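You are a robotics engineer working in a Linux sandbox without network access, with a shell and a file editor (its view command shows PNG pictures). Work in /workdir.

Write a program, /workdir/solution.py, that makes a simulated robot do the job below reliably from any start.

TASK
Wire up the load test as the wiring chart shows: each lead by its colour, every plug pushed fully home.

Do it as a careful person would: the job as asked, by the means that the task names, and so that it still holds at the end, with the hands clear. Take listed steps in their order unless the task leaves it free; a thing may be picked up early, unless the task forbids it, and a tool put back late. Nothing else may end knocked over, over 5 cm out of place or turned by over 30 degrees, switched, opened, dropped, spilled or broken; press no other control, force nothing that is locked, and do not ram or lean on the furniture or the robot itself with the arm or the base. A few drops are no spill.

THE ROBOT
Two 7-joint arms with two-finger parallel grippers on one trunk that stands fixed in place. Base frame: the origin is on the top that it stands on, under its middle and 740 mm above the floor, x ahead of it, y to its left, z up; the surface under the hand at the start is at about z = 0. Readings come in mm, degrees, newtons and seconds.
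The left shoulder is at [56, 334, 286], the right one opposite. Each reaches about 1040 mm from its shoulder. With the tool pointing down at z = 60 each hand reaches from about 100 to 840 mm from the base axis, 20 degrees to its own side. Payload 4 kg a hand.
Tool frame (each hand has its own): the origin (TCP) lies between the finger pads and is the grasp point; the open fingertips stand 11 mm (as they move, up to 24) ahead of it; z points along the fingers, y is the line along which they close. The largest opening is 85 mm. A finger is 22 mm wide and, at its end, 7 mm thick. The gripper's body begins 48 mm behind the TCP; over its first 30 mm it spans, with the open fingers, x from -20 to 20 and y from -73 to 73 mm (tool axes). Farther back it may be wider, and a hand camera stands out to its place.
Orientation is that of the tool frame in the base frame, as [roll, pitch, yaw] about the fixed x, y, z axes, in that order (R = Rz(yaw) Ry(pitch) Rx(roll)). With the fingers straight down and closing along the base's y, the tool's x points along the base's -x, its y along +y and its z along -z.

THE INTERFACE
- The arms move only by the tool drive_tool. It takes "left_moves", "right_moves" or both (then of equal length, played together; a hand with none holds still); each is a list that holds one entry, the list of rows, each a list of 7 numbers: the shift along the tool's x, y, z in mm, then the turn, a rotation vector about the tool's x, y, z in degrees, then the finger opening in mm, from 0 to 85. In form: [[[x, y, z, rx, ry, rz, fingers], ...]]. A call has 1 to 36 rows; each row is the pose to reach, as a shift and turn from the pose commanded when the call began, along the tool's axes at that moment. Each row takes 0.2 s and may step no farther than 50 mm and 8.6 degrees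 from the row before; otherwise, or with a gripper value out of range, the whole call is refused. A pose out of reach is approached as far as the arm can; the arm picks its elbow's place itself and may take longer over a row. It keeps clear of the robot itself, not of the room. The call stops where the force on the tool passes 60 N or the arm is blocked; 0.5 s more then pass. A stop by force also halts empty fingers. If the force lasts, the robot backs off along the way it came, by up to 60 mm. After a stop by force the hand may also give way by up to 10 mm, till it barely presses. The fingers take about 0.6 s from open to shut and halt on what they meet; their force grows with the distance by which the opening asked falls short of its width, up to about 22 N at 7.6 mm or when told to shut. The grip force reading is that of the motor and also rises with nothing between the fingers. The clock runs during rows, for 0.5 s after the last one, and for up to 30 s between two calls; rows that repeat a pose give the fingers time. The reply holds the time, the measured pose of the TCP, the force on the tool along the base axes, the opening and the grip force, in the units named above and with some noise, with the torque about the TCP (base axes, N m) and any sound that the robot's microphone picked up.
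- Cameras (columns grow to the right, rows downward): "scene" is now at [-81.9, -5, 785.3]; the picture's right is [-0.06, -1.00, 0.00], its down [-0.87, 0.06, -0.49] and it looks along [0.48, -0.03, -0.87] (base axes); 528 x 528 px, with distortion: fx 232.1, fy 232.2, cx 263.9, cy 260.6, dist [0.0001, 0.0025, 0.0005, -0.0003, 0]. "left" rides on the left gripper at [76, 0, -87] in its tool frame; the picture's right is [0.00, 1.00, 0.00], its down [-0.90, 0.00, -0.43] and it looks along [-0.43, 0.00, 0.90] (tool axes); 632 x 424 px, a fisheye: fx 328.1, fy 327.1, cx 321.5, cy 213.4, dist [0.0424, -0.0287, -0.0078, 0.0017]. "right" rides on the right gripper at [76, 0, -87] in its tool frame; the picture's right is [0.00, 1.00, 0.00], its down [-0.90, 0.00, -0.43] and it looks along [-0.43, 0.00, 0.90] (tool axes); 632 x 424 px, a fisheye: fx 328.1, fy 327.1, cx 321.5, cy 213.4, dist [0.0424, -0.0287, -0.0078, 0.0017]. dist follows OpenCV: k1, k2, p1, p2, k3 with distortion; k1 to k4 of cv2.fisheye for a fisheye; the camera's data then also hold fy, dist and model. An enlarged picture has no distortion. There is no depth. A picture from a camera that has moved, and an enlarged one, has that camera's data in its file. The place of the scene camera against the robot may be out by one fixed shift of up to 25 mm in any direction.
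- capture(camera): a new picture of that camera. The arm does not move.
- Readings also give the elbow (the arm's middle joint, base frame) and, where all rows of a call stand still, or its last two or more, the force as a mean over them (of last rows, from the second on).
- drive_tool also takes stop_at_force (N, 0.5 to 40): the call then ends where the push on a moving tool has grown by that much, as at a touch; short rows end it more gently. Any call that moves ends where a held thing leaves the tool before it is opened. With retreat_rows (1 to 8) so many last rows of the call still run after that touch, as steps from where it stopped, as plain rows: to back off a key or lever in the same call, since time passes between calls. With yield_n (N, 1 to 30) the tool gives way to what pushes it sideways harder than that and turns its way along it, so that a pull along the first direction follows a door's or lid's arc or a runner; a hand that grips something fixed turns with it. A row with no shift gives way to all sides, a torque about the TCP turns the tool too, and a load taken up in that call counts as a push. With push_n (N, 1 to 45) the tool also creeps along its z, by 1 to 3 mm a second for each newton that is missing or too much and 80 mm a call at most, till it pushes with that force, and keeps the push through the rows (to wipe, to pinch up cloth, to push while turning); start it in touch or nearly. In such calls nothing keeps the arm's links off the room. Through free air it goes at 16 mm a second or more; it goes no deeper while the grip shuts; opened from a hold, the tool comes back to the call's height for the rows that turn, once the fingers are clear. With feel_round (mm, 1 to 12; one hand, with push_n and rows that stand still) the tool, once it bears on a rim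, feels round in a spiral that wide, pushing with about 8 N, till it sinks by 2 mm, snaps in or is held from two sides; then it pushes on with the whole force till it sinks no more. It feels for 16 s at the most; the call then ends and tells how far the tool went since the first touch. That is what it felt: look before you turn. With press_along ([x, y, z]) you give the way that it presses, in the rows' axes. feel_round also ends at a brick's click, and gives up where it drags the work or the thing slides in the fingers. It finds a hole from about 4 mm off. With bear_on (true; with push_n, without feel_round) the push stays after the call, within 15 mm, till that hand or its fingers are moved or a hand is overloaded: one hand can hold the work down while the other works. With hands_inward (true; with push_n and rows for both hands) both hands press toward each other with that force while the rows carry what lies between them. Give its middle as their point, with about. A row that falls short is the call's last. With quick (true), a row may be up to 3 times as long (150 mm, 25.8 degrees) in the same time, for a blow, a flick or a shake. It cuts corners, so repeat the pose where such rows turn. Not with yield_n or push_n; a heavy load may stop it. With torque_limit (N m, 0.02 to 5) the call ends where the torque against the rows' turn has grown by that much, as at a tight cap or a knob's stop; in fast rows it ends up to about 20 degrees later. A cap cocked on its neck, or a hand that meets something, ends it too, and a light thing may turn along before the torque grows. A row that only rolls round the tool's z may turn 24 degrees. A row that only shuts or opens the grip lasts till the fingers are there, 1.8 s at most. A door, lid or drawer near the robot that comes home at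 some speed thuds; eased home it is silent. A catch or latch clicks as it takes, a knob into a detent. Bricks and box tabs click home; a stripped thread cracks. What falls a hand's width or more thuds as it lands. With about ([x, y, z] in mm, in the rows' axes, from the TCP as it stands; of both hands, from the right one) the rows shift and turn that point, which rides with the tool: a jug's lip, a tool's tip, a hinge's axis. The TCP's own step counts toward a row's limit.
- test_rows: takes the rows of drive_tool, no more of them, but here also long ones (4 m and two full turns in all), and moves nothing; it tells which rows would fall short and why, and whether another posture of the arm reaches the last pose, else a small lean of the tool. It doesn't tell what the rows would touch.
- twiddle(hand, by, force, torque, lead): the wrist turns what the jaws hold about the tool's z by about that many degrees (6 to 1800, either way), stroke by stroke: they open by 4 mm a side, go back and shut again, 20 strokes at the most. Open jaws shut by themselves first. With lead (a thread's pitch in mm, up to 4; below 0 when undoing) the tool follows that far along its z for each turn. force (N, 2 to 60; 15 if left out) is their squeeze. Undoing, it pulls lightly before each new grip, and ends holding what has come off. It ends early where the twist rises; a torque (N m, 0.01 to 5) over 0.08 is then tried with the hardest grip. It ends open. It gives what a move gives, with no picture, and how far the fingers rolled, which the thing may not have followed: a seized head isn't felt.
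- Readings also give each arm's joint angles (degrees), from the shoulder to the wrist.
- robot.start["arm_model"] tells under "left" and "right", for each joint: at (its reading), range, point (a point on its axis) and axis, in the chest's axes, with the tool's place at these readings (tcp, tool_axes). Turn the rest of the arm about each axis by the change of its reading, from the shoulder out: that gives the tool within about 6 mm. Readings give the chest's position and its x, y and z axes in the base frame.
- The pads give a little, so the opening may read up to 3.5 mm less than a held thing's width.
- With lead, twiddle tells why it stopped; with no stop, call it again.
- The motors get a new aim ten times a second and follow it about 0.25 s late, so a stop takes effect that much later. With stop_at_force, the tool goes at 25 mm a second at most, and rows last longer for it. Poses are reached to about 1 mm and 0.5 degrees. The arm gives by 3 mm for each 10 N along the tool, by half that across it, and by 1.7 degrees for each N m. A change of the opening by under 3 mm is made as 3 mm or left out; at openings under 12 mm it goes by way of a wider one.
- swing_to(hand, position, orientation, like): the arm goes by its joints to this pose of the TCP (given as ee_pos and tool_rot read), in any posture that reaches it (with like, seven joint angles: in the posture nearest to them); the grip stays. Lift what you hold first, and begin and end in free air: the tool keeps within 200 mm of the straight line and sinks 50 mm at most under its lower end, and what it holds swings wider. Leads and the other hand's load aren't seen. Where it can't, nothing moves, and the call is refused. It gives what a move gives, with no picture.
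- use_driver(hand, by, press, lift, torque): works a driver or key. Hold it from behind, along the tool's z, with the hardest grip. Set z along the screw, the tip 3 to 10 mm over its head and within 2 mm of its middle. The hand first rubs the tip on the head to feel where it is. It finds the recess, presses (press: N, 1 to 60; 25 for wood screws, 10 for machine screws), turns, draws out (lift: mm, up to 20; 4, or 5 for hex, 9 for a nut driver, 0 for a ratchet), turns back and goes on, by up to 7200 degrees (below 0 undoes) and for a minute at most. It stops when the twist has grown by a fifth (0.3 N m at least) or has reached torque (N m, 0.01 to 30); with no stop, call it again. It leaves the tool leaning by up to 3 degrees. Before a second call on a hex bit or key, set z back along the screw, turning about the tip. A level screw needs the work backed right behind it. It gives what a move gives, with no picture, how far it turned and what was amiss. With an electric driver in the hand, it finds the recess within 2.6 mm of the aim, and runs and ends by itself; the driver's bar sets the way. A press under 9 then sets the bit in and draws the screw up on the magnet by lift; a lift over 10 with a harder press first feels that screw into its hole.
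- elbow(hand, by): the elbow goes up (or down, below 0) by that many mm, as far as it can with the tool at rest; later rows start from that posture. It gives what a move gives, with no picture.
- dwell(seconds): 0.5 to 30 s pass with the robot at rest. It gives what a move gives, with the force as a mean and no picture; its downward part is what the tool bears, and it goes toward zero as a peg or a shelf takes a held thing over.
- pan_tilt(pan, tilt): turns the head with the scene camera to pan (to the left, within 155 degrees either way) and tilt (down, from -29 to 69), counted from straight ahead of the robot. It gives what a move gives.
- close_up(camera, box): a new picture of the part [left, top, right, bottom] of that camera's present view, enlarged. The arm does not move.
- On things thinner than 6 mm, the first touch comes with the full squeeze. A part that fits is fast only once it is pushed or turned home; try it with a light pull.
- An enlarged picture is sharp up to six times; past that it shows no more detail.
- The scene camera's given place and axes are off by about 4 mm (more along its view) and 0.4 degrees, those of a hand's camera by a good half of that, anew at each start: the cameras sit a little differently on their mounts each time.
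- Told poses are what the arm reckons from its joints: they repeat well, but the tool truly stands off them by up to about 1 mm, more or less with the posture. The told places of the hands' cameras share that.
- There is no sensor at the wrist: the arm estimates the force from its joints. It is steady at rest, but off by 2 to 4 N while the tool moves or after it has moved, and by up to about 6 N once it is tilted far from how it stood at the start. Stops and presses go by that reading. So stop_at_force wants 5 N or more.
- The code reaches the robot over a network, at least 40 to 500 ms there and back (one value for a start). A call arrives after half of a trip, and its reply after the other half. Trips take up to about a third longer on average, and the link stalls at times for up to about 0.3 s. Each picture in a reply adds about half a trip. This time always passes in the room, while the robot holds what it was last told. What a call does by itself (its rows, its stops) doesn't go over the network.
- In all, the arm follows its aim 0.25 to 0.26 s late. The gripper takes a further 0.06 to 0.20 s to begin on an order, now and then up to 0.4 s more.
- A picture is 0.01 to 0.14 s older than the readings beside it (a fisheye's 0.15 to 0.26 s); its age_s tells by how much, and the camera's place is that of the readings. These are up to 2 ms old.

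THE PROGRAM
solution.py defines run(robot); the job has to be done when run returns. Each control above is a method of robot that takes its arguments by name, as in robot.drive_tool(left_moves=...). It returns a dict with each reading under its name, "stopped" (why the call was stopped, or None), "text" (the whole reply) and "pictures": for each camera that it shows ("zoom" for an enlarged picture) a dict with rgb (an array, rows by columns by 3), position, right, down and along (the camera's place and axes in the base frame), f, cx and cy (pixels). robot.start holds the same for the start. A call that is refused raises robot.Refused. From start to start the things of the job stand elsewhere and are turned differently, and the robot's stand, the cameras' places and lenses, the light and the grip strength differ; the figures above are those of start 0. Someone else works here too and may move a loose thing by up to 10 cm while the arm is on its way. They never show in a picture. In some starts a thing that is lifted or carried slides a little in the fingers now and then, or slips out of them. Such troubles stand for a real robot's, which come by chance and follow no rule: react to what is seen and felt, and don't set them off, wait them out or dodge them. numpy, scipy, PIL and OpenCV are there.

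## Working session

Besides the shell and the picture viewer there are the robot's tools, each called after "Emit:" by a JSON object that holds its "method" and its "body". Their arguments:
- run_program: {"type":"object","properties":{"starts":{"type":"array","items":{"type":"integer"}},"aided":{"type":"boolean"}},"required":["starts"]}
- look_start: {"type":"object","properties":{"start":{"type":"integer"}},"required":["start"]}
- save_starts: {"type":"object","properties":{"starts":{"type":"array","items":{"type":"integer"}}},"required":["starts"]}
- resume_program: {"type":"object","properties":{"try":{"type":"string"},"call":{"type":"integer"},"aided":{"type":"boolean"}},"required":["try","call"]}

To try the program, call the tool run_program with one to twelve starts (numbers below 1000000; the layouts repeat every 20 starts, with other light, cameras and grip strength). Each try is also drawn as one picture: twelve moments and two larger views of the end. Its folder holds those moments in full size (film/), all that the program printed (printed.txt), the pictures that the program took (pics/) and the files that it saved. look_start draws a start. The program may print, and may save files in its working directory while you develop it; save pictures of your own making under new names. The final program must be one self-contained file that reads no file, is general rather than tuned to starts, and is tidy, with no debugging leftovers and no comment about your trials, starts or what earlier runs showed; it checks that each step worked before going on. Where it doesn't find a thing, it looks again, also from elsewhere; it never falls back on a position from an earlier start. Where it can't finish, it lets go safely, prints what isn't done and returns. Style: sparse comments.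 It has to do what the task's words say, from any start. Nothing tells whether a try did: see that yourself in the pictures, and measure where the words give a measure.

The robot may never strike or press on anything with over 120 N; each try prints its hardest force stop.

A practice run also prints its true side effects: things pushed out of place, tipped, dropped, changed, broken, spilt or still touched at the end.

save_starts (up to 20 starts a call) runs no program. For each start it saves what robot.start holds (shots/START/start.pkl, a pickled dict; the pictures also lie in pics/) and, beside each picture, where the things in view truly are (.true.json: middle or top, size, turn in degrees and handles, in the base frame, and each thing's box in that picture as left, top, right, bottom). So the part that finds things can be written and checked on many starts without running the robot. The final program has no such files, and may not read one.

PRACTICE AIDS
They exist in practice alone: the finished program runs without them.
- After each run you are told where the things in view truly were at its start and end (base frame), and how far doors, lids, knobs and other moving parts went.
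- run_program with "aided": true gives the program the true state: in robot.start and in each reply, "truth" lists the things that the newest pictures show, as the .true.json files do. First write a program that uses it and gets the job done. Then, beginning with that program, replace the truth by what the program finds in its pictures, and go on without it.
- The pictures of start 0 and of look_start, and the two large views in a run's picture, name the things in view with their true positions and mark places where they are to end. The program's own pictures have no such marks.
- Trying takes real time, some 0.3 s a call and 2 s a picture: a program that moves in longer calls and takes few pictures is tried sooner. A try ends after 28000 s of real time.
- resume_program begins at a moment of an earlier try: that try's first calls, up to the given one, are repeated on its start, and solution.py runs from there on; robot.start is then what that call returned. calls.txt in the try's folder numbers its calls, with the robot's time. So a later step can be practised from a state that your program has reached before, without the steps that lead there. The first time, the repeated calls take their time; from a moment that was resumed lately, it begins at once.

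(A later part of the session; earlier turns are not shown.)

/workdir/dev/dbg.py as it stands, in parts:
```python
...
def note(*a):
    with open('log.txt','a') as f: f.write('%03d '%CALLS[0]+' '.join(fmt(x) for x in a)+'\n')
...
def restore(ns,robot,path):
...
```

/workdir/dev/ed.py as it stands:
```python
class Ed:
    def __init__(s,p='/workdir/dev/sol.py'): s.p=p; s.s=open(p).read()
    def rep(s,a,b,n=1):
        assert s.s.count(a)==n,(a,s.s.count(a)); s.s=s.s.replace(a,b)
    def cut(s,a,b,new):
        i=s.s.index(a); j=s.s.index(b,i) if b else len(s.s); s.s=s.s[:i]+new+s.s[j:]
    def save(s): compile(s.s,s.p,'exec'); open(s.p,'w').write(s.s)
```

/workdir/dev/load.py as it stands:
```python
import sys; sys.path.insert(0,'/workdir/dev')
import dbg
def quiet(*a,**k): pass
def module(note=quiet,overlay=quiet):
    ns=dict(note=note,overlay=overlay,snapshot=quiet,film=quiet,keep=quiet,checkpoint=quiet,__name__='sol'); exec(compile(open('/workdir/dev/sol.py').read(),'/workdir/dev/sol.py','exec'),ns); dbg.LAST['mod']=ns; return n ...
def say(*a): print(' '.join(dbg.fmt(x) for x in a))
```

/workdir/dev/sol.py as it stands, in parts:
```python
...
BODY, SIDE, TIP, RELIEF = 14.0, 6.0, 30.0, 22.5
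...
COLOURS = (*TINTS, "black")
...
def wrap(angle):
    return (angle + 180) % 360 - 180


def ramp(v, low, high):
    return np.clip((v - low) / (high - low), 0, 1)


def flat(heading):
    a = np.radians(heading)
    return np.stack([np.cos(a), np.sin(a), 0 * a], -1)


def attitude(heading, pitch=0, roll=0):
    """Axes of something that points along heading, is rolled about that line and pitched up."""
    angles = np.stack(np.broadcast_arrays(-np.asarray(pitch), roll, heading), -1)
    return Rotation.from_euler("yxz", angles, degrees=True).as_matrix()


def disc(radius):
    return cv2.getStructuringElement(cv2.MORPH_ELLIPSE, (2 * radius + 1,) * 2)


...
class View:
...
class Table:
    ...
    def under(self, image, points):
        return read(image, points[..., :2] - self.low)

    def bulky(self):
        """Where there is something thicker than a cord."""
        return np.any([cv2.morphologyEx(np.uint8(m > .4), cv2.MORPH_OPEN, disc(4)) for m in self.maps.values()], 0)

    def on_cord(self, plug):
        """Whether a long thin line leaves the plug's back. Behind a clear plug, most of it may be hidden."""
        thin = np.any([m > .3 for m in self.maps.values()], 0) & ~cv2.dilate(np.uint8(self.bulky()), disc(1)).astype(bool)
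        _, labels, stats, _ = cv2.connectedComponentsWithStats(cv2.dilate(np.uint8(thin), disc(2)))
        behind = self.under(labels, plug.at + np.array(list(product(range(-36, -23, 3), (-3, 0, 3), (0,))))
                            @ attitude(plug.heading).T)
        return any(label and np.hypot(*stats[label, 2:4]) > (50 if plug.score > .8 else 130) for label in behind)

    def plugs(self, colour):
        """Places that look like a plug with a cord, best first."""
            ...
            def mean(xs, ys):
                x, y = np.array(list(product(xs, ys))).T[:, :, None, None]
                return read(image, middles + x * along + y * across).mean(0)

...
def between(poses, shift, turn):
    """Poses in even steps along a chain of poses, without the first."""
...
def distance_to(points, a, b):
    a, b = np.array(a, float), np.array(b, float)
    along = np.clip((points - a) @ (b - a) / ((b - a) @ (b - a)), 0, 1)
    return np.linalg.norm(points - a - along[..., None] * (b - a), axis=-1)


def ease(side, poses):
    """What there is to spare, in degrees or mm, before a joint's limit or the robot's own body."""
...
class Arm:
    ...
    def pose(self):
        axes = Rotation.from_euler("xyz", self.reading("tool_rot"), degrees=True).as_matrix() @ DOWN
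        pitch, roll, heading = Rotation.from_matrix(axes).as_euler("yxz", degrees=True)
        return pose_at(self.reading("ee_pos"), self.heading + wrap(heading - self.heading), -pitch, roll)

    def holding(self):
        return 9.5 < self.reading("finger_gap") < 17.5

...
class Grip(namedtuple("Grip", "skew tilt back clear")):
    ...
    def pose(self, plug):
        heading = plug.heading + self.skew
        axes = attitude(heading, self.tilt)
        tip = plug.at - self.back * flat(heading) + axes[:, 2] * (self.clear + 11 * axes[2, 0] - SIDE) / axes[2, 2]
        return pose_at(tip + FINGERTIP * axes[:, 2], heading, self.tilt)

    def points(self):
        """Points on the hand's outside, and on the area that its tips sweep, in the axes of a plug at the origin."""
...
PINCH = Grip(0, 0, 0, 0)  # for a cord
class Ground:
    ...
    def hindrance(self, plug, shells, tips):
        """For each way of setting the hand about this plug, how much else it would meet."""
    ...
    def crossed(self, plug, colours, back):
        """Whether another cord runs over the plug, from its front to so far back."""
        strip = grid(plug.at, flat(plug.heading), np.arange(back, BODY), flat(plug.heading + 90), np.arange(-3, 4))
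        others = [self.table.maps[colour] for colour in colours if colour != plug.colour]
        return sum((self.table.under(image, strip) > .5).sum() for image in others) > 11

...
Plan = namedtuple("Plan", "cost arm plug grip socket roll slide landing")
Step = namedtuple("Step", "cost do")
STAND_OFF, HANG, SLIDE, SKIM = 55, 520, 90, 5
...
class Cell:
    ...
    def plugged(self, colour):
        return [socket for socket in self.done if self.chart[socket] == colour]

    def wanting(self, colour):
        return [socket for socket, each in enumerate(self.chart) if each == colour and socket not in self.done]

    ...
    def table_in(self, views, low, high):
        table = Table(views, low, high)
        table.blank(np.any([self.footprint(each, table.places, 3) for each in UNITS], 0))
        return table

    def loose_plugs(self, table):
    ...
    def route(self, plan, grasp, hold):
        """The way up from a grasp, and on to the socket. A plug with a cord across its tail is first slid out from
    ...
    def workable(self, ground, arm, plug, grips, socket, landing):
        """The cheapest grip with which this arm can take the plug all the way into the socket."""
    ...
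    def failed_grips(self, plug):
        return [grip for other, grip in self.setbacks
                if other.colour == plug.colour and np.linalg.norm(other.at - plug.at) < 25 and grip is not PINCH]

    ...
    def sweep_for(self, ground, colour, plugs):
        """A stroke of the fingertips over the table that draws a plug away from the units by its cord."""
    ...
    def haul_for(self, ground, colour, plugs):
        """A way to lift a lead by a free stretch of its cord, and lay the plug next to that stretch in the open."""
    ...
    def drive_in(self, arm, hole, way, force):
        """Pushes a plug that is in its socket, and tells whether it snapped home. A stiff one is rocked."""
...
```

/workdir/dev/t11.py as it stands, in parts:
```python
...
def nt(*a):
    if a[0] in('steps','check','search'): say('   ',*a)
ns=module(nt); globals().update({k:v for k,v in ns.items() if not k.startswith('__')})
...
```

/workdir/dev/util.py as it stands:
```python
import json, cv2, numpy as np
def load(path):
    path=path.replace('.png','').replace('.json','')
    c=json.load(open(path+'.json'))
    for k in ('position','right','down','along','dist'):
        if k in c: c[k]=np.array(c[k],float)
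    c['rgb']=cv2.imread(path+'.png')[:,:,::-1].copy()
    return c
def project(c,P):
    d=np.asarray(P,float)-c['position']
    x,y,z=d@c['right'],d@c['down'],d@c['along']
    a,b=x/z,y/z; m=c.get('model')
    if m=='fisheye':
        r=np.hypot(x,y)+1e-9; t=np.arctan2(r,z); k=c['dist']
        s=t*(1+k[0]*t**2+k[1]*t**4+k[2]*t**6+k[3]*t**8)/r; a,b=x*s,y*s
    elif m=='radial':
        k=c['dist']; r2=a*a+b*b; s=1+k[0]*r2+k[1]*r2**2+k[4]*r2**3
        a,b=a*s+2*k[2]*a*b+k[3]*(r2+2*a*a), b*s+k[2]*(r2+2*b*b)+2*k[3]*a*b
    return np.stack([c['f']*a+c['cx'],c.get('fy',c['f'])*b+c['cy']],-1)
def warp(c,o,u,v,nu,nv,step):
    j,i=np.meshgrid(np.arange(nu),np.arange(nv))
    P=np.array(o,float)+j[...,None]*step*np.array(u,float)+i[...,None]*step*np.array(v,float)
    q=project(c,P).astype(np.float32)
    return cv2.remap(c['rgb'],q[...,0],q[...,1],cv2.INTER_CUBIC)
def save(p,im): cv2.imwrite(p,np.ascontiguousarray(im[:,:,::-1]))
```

```bash
cd /workdir; cat > /tmp/e2.py <<'EOF'
import sys; sys.path.insert(0,'/workdir/dev')
from ed import Ed
e=Ed()
e.rep('''            if arm.holding() and self.drive_in(arm, self.sockets[socket], way, 32) or arm.holding():''','''            if arm.holding() and (self.drive_in(arm, self.sockets[socket], way, 32) or arm.holding()):''')
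e.rep('''    def unfinished(self):''','''    def partner(self, socket):
        return next(other for other, each in enumerate(self.chart) if each == self.chart[socket] and other != socket)

    def unfinished(self):''')
e.rep("        other = sum(self.wanting(self.chart[socket])) - socket\n","        other = self.partner(socket)\n")
e.cut('''            for turned in wrap(grasp[3]) + np.array([0, 360 * arm.side]):''',"    def failed_grips",'''            plans = []
            for turned in wrap(grasp[3]) + np.array([0, 360 * arm.side]):
                plug = plug._replace(heading=turned - grip.skew)
                grasp = grip.pose(plug)
                slide = ground.way_out(arm.side, plug, grip) if trapped else 0
                twisted = landing is None and not -90 < inward * plug.heading < 270
                extra = abs(roll) / 30 + max(abs(turned) - 170, 0) / 100 + trapped * (1 + (SLIDE - slide) / 15)
                plan = Plan(cost + extra + 2.5 * twisted, arm, plug, grip, socket, roll, slide, landing)
                up, on = self.route(plan, grasp, hold)
                if ease(arm.side, between([grasp, *up, *on], 60, 15)) > 0:
                    plans.append(plan)
            if plans:
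                return min(plans, key=lambda plan: plan.cost)
        return None

''')
e.rep('''        tried, trapped = set(), ground.crossed(plug, ground.fixed, -50)
''','''        tried, trapped = set(), ground.crossed(plug, ground.fixed, -50)
        inward = np.sign(self.sockets[socket, 1] - self.sockets[self.partner(socket), 1])
''')
e.cut("    def steps_for(self","    def sweep_for",'''    def plans_for(self, ground, plug):
        """Ways to take a plug into a socket, with grips that failed on it put last."""
        failed, plans = self.failed_grips(plug), []
        grips = sorted((cost + sum(1.5 + .7 * (abs(grip.skew - f.skew) < 15) + .7 * (grip.tilt == f.tilt)
                                   for f in failed), grip) for cost, grip in ground.grips(plug))
        for arm, socket in product(self.arms, self.wanting(plug.colour)):
            landing = None if self.plugged(plug.colour) else self.landing(ground, socket)[0]
            plans.append(self.workable(ground, arm, plug, grips, socket, landing))
        return [plan for plan in plans if plan]

    def buries(self, colour, plug):
        """How surely this lead, once both its plugs are in, will hang across that plug."""
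        ends = self.sockets[[socket for socket, each in enumerate(self.chart) if each == colour]]
        span, along = np.linalg.norm(ends[0] - ends[1]), np.linspace(.02, np.pi - .02, 90)[:, None]
        loop = ends.mean(0) + (ends[0] - ends[1]) / 2 * np.cos(along) - X * (35 + (230 - .36 * span) * np.sin(along) ** .6)
        reach = plug.at + np.outer((-35, 10), flat(plug.heading))
        return ramp(distance_to(loop * (1, 1, 0) + SIDE * Z, *reach).min(), 40, 15)

    def regret(self, colour, plans):
        """How much harder the other leads become, at the least, if this one goes first."""
        others = [other for other in self.unfinished() if other != colour]
        risks = {other: [(plan.cost, {each: self.buries(each, plan.plug) for each in self.unfinished()})
                         for plan in plans if plan.plug.colour == other] for other in others}

        def effort(other, before):
            return min([6] + [cost + 4 * max(risk[each] for each in before) for cost, risk in risks[other]])

        return min(sum(effort(other, (colour, *order[:k])) for k, other in enumerate(order))
                   for order in permutations(others)) - sum(min([6] + [c for c, _ in risks[other]]) for other in others)

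    def steps_for(self, ground, plugs):
        """Ways to get on. A lead that is begun goes first, then those near the units, while they are free."""
        plans, steps = [plan for plug in plugs for plan in self.plans_for(ground, plug)], []
        for colour in self.unfinished():
            own = [plan for plan in plans if plan.plug.colour == colour]
            begun = bool(self.plugged(colour))
            delay = -8 if begun else self.regret(colour, plans)
            note("regret", colour, delay, [p.cost for p in own])  #dbg
            for plan in own:
                urge = 0 if begun else (self.row - plan.plug.at[0]) / 45 - self.landing(ground, plan.socket)[1] / 40
                steps.append(Step(plan.cost + delay + urge, partial(self.connect, plan)))
            if all(plan.cost > 3 for plan in own):
                ends = [plug for plug in plugs if plug.colour == colour]
                for cost, do in filter(None, (self.sweep_for(ground, colour, ends), self.haul_for(ground, colour, ends))):
                    steps.append(Step(cost + 2 * self.tries[colour] - 8 * begun, do))
        return steps

''')
e.rep('''            steps = [step for colour in self.unfinished()
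                     for step in self.steps_for(ground, colour, [plug for plug in plugs if plug.colour == colour])]
''','''            steps = self.steps_for(ground, plugs)
''')
# a pinch whose plug would have to come out from under a fixed cord
e.rep('''            found.append((ground.hindrance(spot, *PINCH.points()) + off / 50 + 2 * again, np.linalg.norm(end), spot))
''','''            snag = bool(plugs) and ground.fenced(point, point + end, colour)
            cost = ground.hindrance(spot, *PINCH.points()) + off / 50 + 2 * again + 3 * snag
            found.append((cost, np.linalg.norm(end), spot))
''')
e.rep('''    def way_out(self, side, plug, grip):''','''    def fenced(self, a, b, colour):
        """Whether the cord of another lead that is plugged in runs between two places."""
        line = np.linspace(a, b, 200)
        return any(self.table.under(self.table.maps[other], line).max() > .5 for other in self.fixed - {colour})

    def way_out(self, side, plug, grip):''')
e.save()
EOF
python3 /tmp/e2.py && sed -i "s/if a\[0\] in('steps','check','search')/if a[0] in('steps','check','search','regret')/" dev/t11.py && ls runs/021_start130/c*.pkl | xargs -n1 basename | tr '\n' ' '; python3 dev/t11.py start130:023,034,083,129,181,226,235 start136:023,071,127,151 2>&1 | cut -c1-200
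```

```text
c023.pkl c034.pkl c060.pkl c083.pkl c106.pkl c129.pkl c153.pkl c181.pkl c204.pkl c226.pkl c235.pkl c247.pkl c258.pkl c269.pkl c282.pkl c291.pkl c304.pkl c313.pkl c324.pkl c347.pkl c380.pkl start130/c023.pkl
    regret red 4.0 (1.1 1.1 0.00 0.00)
    regret yellow 2.2 (0.24 0.24 0.49 0.49 1.1 1.7 0.64)
    regret green 4.0 (3.8 3.8 5.2 4.0 4.0)
    regret blue 2.2 (0.00 0.00 2.2 1.1 1.1 2.9)
    regret black 3.7 (2.6 0.80 0.80 0.49 0.49)
    steps ((sweep -2) (connect 3.2) (connect 3.4) (connect 4.7))
     sweep (right green [324.5 121.0 26.3 0.00 30.0 0.00])  4.1
start130/c034.pkl
    regret red 5.0 (0.49 0.49 0.00 0.00)
    regret yellow 4.0 (0.24 0.24 0.49 0.49 1.1 1.7 0.64)
    regret green 4.0 (0.80 0.80 2.9 4.0 4.0)
    regret blue 4.0 (0.80 0.80 3.1 1.1 1.1 2.0)
    regret black 4.7 (2.6 0.80 0.80 0.49 0.49)
    steps ((connect 5.5) (connect 5.5) (connect 5.6) (connect 5.7))
     right red [302.0 290.0] 72.0 (-20 11 2.5 0.50) 0 slide 0 t 4.4
start130/c083.pkl
    regret yellow 1.5 (0.24 0.24 0.49 0.49 1.1 1.7 0.64)
    regret green 5.5 (0.12 0.12 1.7 4.0 4.0)
    regret blue 1.5 (1.1 1.1 2.0 9.5 9.5 14.1)
    regret black 4.4 (2.6 0.80 0.80 2.3 2.3)
    steps ((connect 4.2) (connect 4.4) (connect 4.6) (connect 4.6))
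     left blue [231.0 -231.0] -90.0 (30 11 2.5 0.50) 5 slide 0 t 3.9
start130/c129.pkl
    regret yellow 0.70 (0.24 0.24 0.49 0.49 1.1 1.7 0.64)
    regret blue 1.1 (5.3 5.3 6.5 10.3 10.3 16.0)
    regret black 1.1 (2.6 0.80 0.80 6.1 2.3 2.3)
    steps ((connect 3.8) (connect 3.8) (connect 4.0) (connect 4.0))
     left yellow [173.8 190.0] 84.0 (0 17 2.5 0.50) 4 slide 0 t 5.7
start130/c181.pkl
    regret blue 1.7 (5.3 5.3 6.2 10.3 10.3 16.0)
    regret black 0.70 (2.2 0.00 0.00 2.6 2.6)
    steps ((connect 3.7) (connect 3.9) (connect 4.4) (connect 4.6))
     right black [172.6 -126.0] -102.0 (0 11 2.5 0.50) 1 slide 0 t 4.4
start130/c226.pkl
    regret blue 0 (3.9 3.9 2.7 10.3 10.3 16.0)
    steps ((connect 3.9) (connect 4.9) (connect 5.1) (connect 11.9))
     right blue [256.6 189.9] 72.0 (-20 11 2.5 0.50) 9 slide 90 t 3.1
start130/c235.pkl
    regret blue 0 (5.4 5.4 5.6 10.3 10.3 16.0)
    steps ((connect 6.4) (connect 6.6) (connect 6.8) (haul 7.1))
     left blue [256.6 189.9] 72.0 (0 17 2.5 0.50) 5 slide 50 t 3.8
Traceback (most recent call last):
  File "/workdir/dev/t11.py", line 11, in <module>
    cps=sorted(glob.glob(run+'/c*.pkl')); new='tries' in pickle.load(open(cps[0],'rb'))['D']; per=3 if new else 2
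                                                                          ~~~^^^
IndexError: list index out of range
```

```bash
cd /workdir; cat > /tmp/e3.py <<'EOF'
import sys; sys.path.insert(0,'/workdir/dev')
from ed import Ed
e=Ed()
e.cut("    def regret(self","    def steps_for",'''    def regrets(self, plans):
        """For each lead, how much harder the others become if it goes first and not the best one."""
        colours = self.unfinished()
        risks = [(plan, {colour: self.buries(colour, plan.plug) for colour in colours}) for plan in plans]

        def effort(colour, before):
            return min([6] + [plan.cost + 4 * max((risk[other] for other in before), default=0)
                              for plan, risk in risks if plan.plug.colour == colour])

        totals = {order: sum(effort(colour, order[:k]) for k, colour in enumerate(order)) for order in permutations(colours)}
        return {colour: min(total for order, total in totals.items() if order[0] == colour) - min(totals.values())
                for colour in colours}

''')
e.rep('''        for colour in self.unfinished():
            own = [plan''','''        for colour, regret in self.regrets(plans).items():
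            own = [plan''')
e.rep("            delay = -8 if begun else self.regret(colour, plans)\n","            delay = -8 if begun else regret\n")
e.save()
EOF
python3 /tmp/e3.py;  python3 dev/t11.py 021_start136:023,071,127,151 021_start135:023,069,118,303 2>&1 | cut -c1-200
```

```text
start136/c023.pkl
    regret red 1.5 (2.8 2.5 0.71 0.38)
    regret yellow 3.6 ()
    regret green 5.0 (8.7 8.7 10.2 2.1 2.1 1.6)
    regret blue 0.00 (1.3 1.3 0.00 0.67 1.0 1.0 1.3 2.0)
    regret black 0.00 (0.12 0.12 1.6 1.6)
    steps ((connect 0.99) (connect 2.0) (connect 2.1) (connect 2.2))
     right blue [259.0 -190.0] -84.0 (0 11 2.5 0.50) 5 slide 0 t 4.0
start136/c071.pkl
    regret red 2.0 (2.8 2.5 0.33 0.00)
    regret yellow 2.7 ()
    regret green 2.7 (0.24 0.24 2.1 2.7 2.7 1.6)
    regret black 0.00 (0.12 0.12 2.5 2.1)
    steps ((connect 2.0) (connect 2.2) (connect 3.2) (connect 3.3))
     right black [228.1 338.5] 72.0 (-10 11 2.5 0.50) 1 slide 0 t 3.6
start136/c127.pkl
    regret yellow 0.00 ()
    regret green 0.00 (1.7 14.0 14.0)
    regret black 0.00 (0.15 0.15 2.5 2.1)
    steps ((connect 2.0) (connect 2.2) (connect 2.2) (haul 5.0))
     right black [228.7 340.4] 72.0 (-10 11 2.5 0.50) 1 slide 0 t 3.9
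start136/c151.pkl
    regret yellow 0.00 ()
    regret green 0.00 (1.7 7.0 7.0)
    regret black -8 ()
    steps ((haul 1.9) (connect 1.9) (connect 8.3) (haul 8.3))
    search
    regret yellow 0.00 ()
    regret green 0.00 (1.7 7.0 7.0)
    regret black -8 ()
    steps ((haul 1.9) (connect 1.9) (connect 8.3) (haul 8.3))
     haul (right (black [248.0 311.0 6.0] 180.0 0) [248.0 311.0 24.0 -180.0 0.00 0.00]) [228.6 220.0 38.0 0.00 0.00 0.00] 6.7
start135/c023.pkl
    regret red 0.00 (1.3 2.7 2.0 0.80)
    regret yellow 0.11 (0.70 1.6 1.6 0.57 1.2)
    regret green 4.1 (1.4 1.4 0.67 3.1)
    regret blue 3.2 ()
    regret black 0.00 (0.49 0.49 2.1 0.71 0.38)
    steps ((connect 2.1) (connect 2.5) (connect 3.0) (connect 3.1))
     right black [207.8 367.0] 84.0 (-20 11 2.5 0.50) 1 slide 0 t 3.3
start135/c069.pkl
    regret red 0.00 (1.3 3.5 1.0)
    regret yellow 0.11 (0.70 1.6 0.57 1.2)
    regret blue 0.11 ()
    regret black 0.00 (0.49 0.49 2.1 0.71 0.38)
    steps ((connect 2.1) (connect 2.6) (connect 3.1) (connect 3.3))
     right black [207.6 366.0] 84.0 (-20 11 2.5 0.50) 1 slide 0 t 4.0
start135/c118.pkl
    regret red 0.00 (3.5 1.3 1.0)
    regret yellow 0.00 (0.70 1.6 0.57 1.2)
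    regret blue 0.00 ()
    steps ((connect 2.4) (connect 2.5) (connect 3.3) (connect 3.9))
     right red [229.0 -93.0] -90.0 (0 11 2.5 0.50) 0 slide 90 t 2.9
start135/c303.pkl
    regret blue -8 (3.3 2.2)
    steps ((connect -5.8) (connect -4.7))
     right blue [124.0 -127.0] -186.0 (10 17 2.5 4.2) 9 slide 0 t 1.2
```

```bash
cd /workdir; cat > /tmp/t.py <<'EOF'
import sys,glob,json,time,pickle; sys.path.insert(0,'dev')
from util import load as L
from load import *
ns=module(); globals().update({k:v for k,v in ns.items() if not k.startswith('__')})
run='runs/021_start136'
z=sorted(glob.glob(run+'/pics/*zoom.png')); zz=[f for f in z if json.load(open(f[:-3]+'json'))['position'][2]>700]
cps=sorted(glob.glob(run+'/c*.pkl')); zz=zz[len(zz)-3*len(cps):]
for i,cp in enumerate(cps):
    if cp[-7:-4] not in('151','196','218'): continue
    c=dbg.restore(ns,None,cp); V=[View(L(f),c.shift) for f in zz[3*i:3*i+2]]
    t=c.table_in(V,(-30,-520),(int(c.row)+40,480))
    for p in t.plugs('black')[:8]: say(cp[-7:-4],p,t.on_cord(p))
    cv2.imwrite('dev/w.png',cv2.resize(np.uint8(np.hstack([t.maps['black'][50:300,700:950],t.maps['yellow'][50:300,700:950],t.bulky()[50:300,700:950]])*255),None,fx=2,fy=2)) if cp[-7:-4]=='151' else 0
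EOF
python3 /tmp/t.py
```

```text
151 (black [137.7 241.5 6.0] 12.0 0.64) False
151 (black [358.0 323.0 6.0] 0.00 0.57) True
151 (black [401.0 48.0 6.0] 180.0 0.48) False
196 (black [138.7 241.5 6.0] 12.0 0.67) False
196 (black [357.0 323.0 6.0] 0.00 0.57) True
196 (black [411.0 48.0 6.0] 180.0 0.49) False
218 (black [138.7 242.5 6.0] 12.0 0.61) True
218 (black [350.8 323.2 6.0] 6.0 0.56) True
218 (black [411.0 48.0 6.0] 180.0 0.49) False
```

```bash
cd /workdir; cat > dev/t22.py <<'EOF'
import sys,glob,json,time,pickle; sys.path.insert(0,'dev')
from util import load as L
from load import *
ns=module(); globals().update({k:v for k,v in ns.items() if not k.startswith('__')})
def length(self,plug):
    thin = np.any([m > .3 for m in self.maps.values()], 0) & ~cv2.dilate(np.uint8(self.bulky()), disc(1)).astype(bool)
    _, labels, stats, _ = cv2.connectedComponentsWithStats(cv2.dilate(np.uint8(thin), disc(2)))
    behind = self.under(labels, plug.at + np.array(list(product(range(-36, -23, 3), (-3, 0, 3), (0,)))) @ attitude(plug.heading).T)
    return max([np.hypot(*stats[l,2:4]) for l in behind if l]+[0])
crops=[]
for run in sorted(glob.glob(sys.argv[1])):
    z=sorted(glob.glob(run+'/pics/*zoom.png')); zz=[f for f in z if json.load(open(f[:-3]+'json'))['position'][2]>700]
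    cps=sorted(glob.glob(run+'/c*.pkl')); zz=zz[len(zz)-3*len(cps):]; seen=[]
    for i,cp in enumerate(cps):
        c=dbg.restore(ns,None,cp); V=[View(L(f),c.shift) for f in zz[3*i:3*i+2]]
        t=c.table_in(V,(-30,-520),(int(c.row)+40,480))
        for col in c.unfinished():
            ends=[V[0].slide(c.sockets[s]-BODY*X,Z,SIDE) for s in c.plugged(col)]; n=0
            for p in t.plugs(col)[:6]:
                if any(np.linalg.norm(p.at-e)<22 for e in ends): continue
                l=length(t,p)
                if n>=2-len(ends): break
                if l>130: n+=1
                elif l>20 and all(np.linalg.norm(p.at-s)>8 for s in seen):
                    seen.append(p.at); a=np.int32(p.at[:2]-t.low); im=np.pad(np.uint8(np.clip(t.rgb*150,0,255)),((80,80),(80,80),(0,0)))[a[0]:a[0]+160,a[1]:a[1]+160][::-1,::-1,::-1].copy()
                    cv2.putText(im,'%s %s %.2f %d'%(run[-3:],col[:3],p.score,l),(2,12),0,.42,(255,0,255),1); crops.append(im)
while len(crops)%10: crops.append(np.zeros((160,160,3),np.uint8))
cv2.imwrite(sys.argv[2],np.vstack([np.hstack(crops[i:i+10]) for i in range(0,len(crops),10)]))
EOF
(python3 dev/t22.py 'runs/021_*' dev/v.png & python3 dev/t22.py 'runs/019_*' dev/w.png; wait) 2>&1 | tail -3
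```

```text
(no output)
```

View /workdir/dev/v.png

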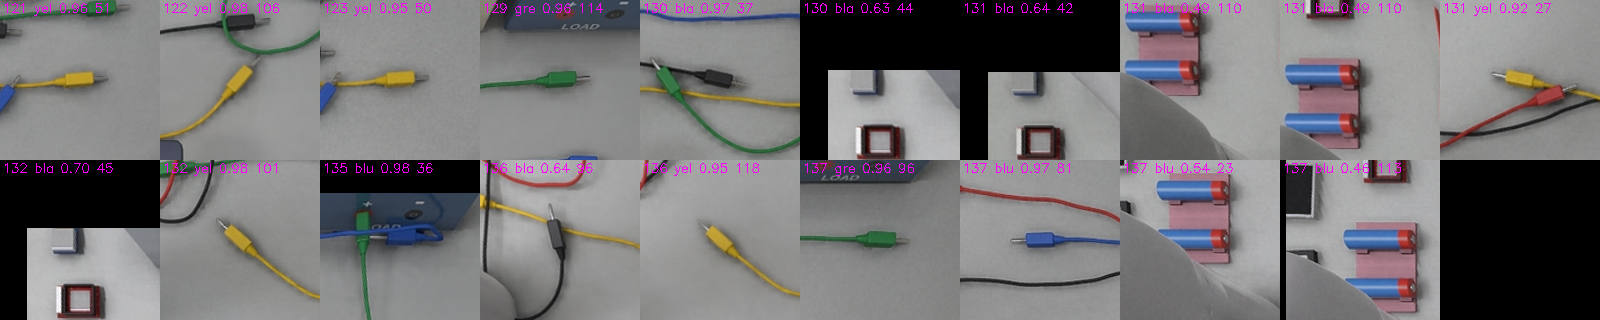

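View /workdir/dev/w.png

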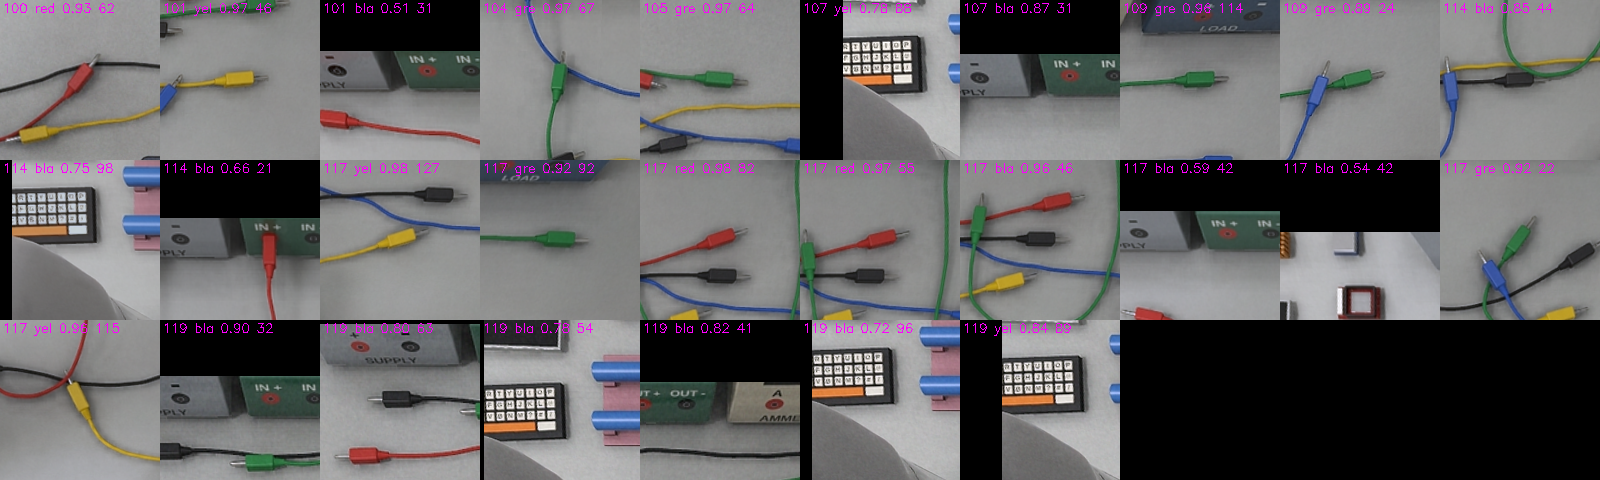

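```bash
cd /workdir; cat > /tmp/e4.py <<'EOF'
import sys; sys.path.insert(0,'/workdir/dev')
from ed import Ed
e=Ed()
e.cut("    def on_cord(self, plug):","    def plugs(self, colour):",'''    def on_cord(self, plug):
        """Whether a long thin line leaves the plug's back. For a clear plug a short one of its own colour will do."""
        slim = cv2.dilate(np.uint8(self.bulky()), disc(1)) == 0
        behind = plug.at + np.array(list(product(range(-36, -23, 3), (-3, 0, 3), (0,)))) @ attitude(plug.heading).T

        def length(colours):
            thin = slim & np.any([self.maps[colour] > .3 for colour in colours], 0)
            _, labels, stats, _ = cv2.connectedComponentsWithStats(cv2.dilate(np.uint8(thin), disc(2)))
            return max([np.hypot(*stats[label, 2:4]) for label in self.under(labels, behind) if label], default=0)

        return length(COLOURS) > 130 or plug.score > .87 and length([plug.colour]) > 22

''')
e.rep('''            loose = [plug for plug in table.plugs(colour)[:6]
                     if all(np.linalg.norm(plug.at - end) > 22 for end in ends) and table.on_cord(plug)]
''','''            loose = [plug for plug in table.plugs(colour)[:6] if plug.at[0] < self.row
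                     and all(np.linalg.norm(plug.at - end) > 22 for end in ends) and table.on_cord(plug)]
''')
e.save()
EOF
python3 /tmp/e4.py; cat > dev/t23.py <<'EOF'
import sys,glob,json,time,pickle; sys.path.insert(0,'dev')
from util import load as L
from load import *
ns=module(); globals().update({k:v for k,v in ns.items() if not k.startswith('__')})
crops=[]
for run in sorted(glob.glob(sys.argv[1])):
    z=sorted(glob.glob(run+'/pics/*zoom.png')); zz=[f for f in z if json.load(open(f[:-3]+'json'))['position'][2]>700]
    cps=sorted(glob.glob(run+'/c*.pkl')); zz=zz[len(zz)-3*len(cps):]; seen=[]
    for i,cp in enumerate(cps):
        c=dbg.restore(ns,None,cp); V=[View(L(f),c.shift) for f in zz[3*i:3*i+2]]
        t=c.table_in(V,(-30,-520),(int(c.row)+40,480))
        for p in c.loose_plugs(t):
            if (p.score<.8 or abs(p.at[1])>385) and all(np.linalg.norm(p.at-s)>8 for s in seen):
                seen.append(p.at); a=np.int32(p.at[:2]-t.low); im=np.pad(np.uint8(np.clip(t.rgb*150,0,255)),((60,60),(60,60),(0,0)))[a[0]:a[0]+120,a[1]:a[1]+120][::-1,::-1,::-1].copy()
                cv2.circle(im,(60,60),2,(255,0,255),-1)
                cv2.putText(im,'%s %s %.2f'%(run[-3:],p.colour[:3],p.score),(2,12),0,.42,(255,0,255),1); crops.append(im)
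while len(crops)%12: crops.append(np.zeros((120,120,3),np.uint8))
cv2.imwrite(sys.argv[2],np.vstack([np.hstack(crops[i:i+12]) for i in range(0,len(crops),12)]))
EOF
(python3 dev/t23.py 'runs/021_*' /tmp/a.png & python3 dev/t23.py 'runs/019_*' /tmp/b.png; wait) 2>&1 | tail -3; python3 -c "
import cv2,numpy as np
cv2.imwrite('dev/v.png',np.vstack([cv2.imread('/tmp/a.png'),cv2.imread('/tmp/b.png')]))"
```

```text
(no output)
```

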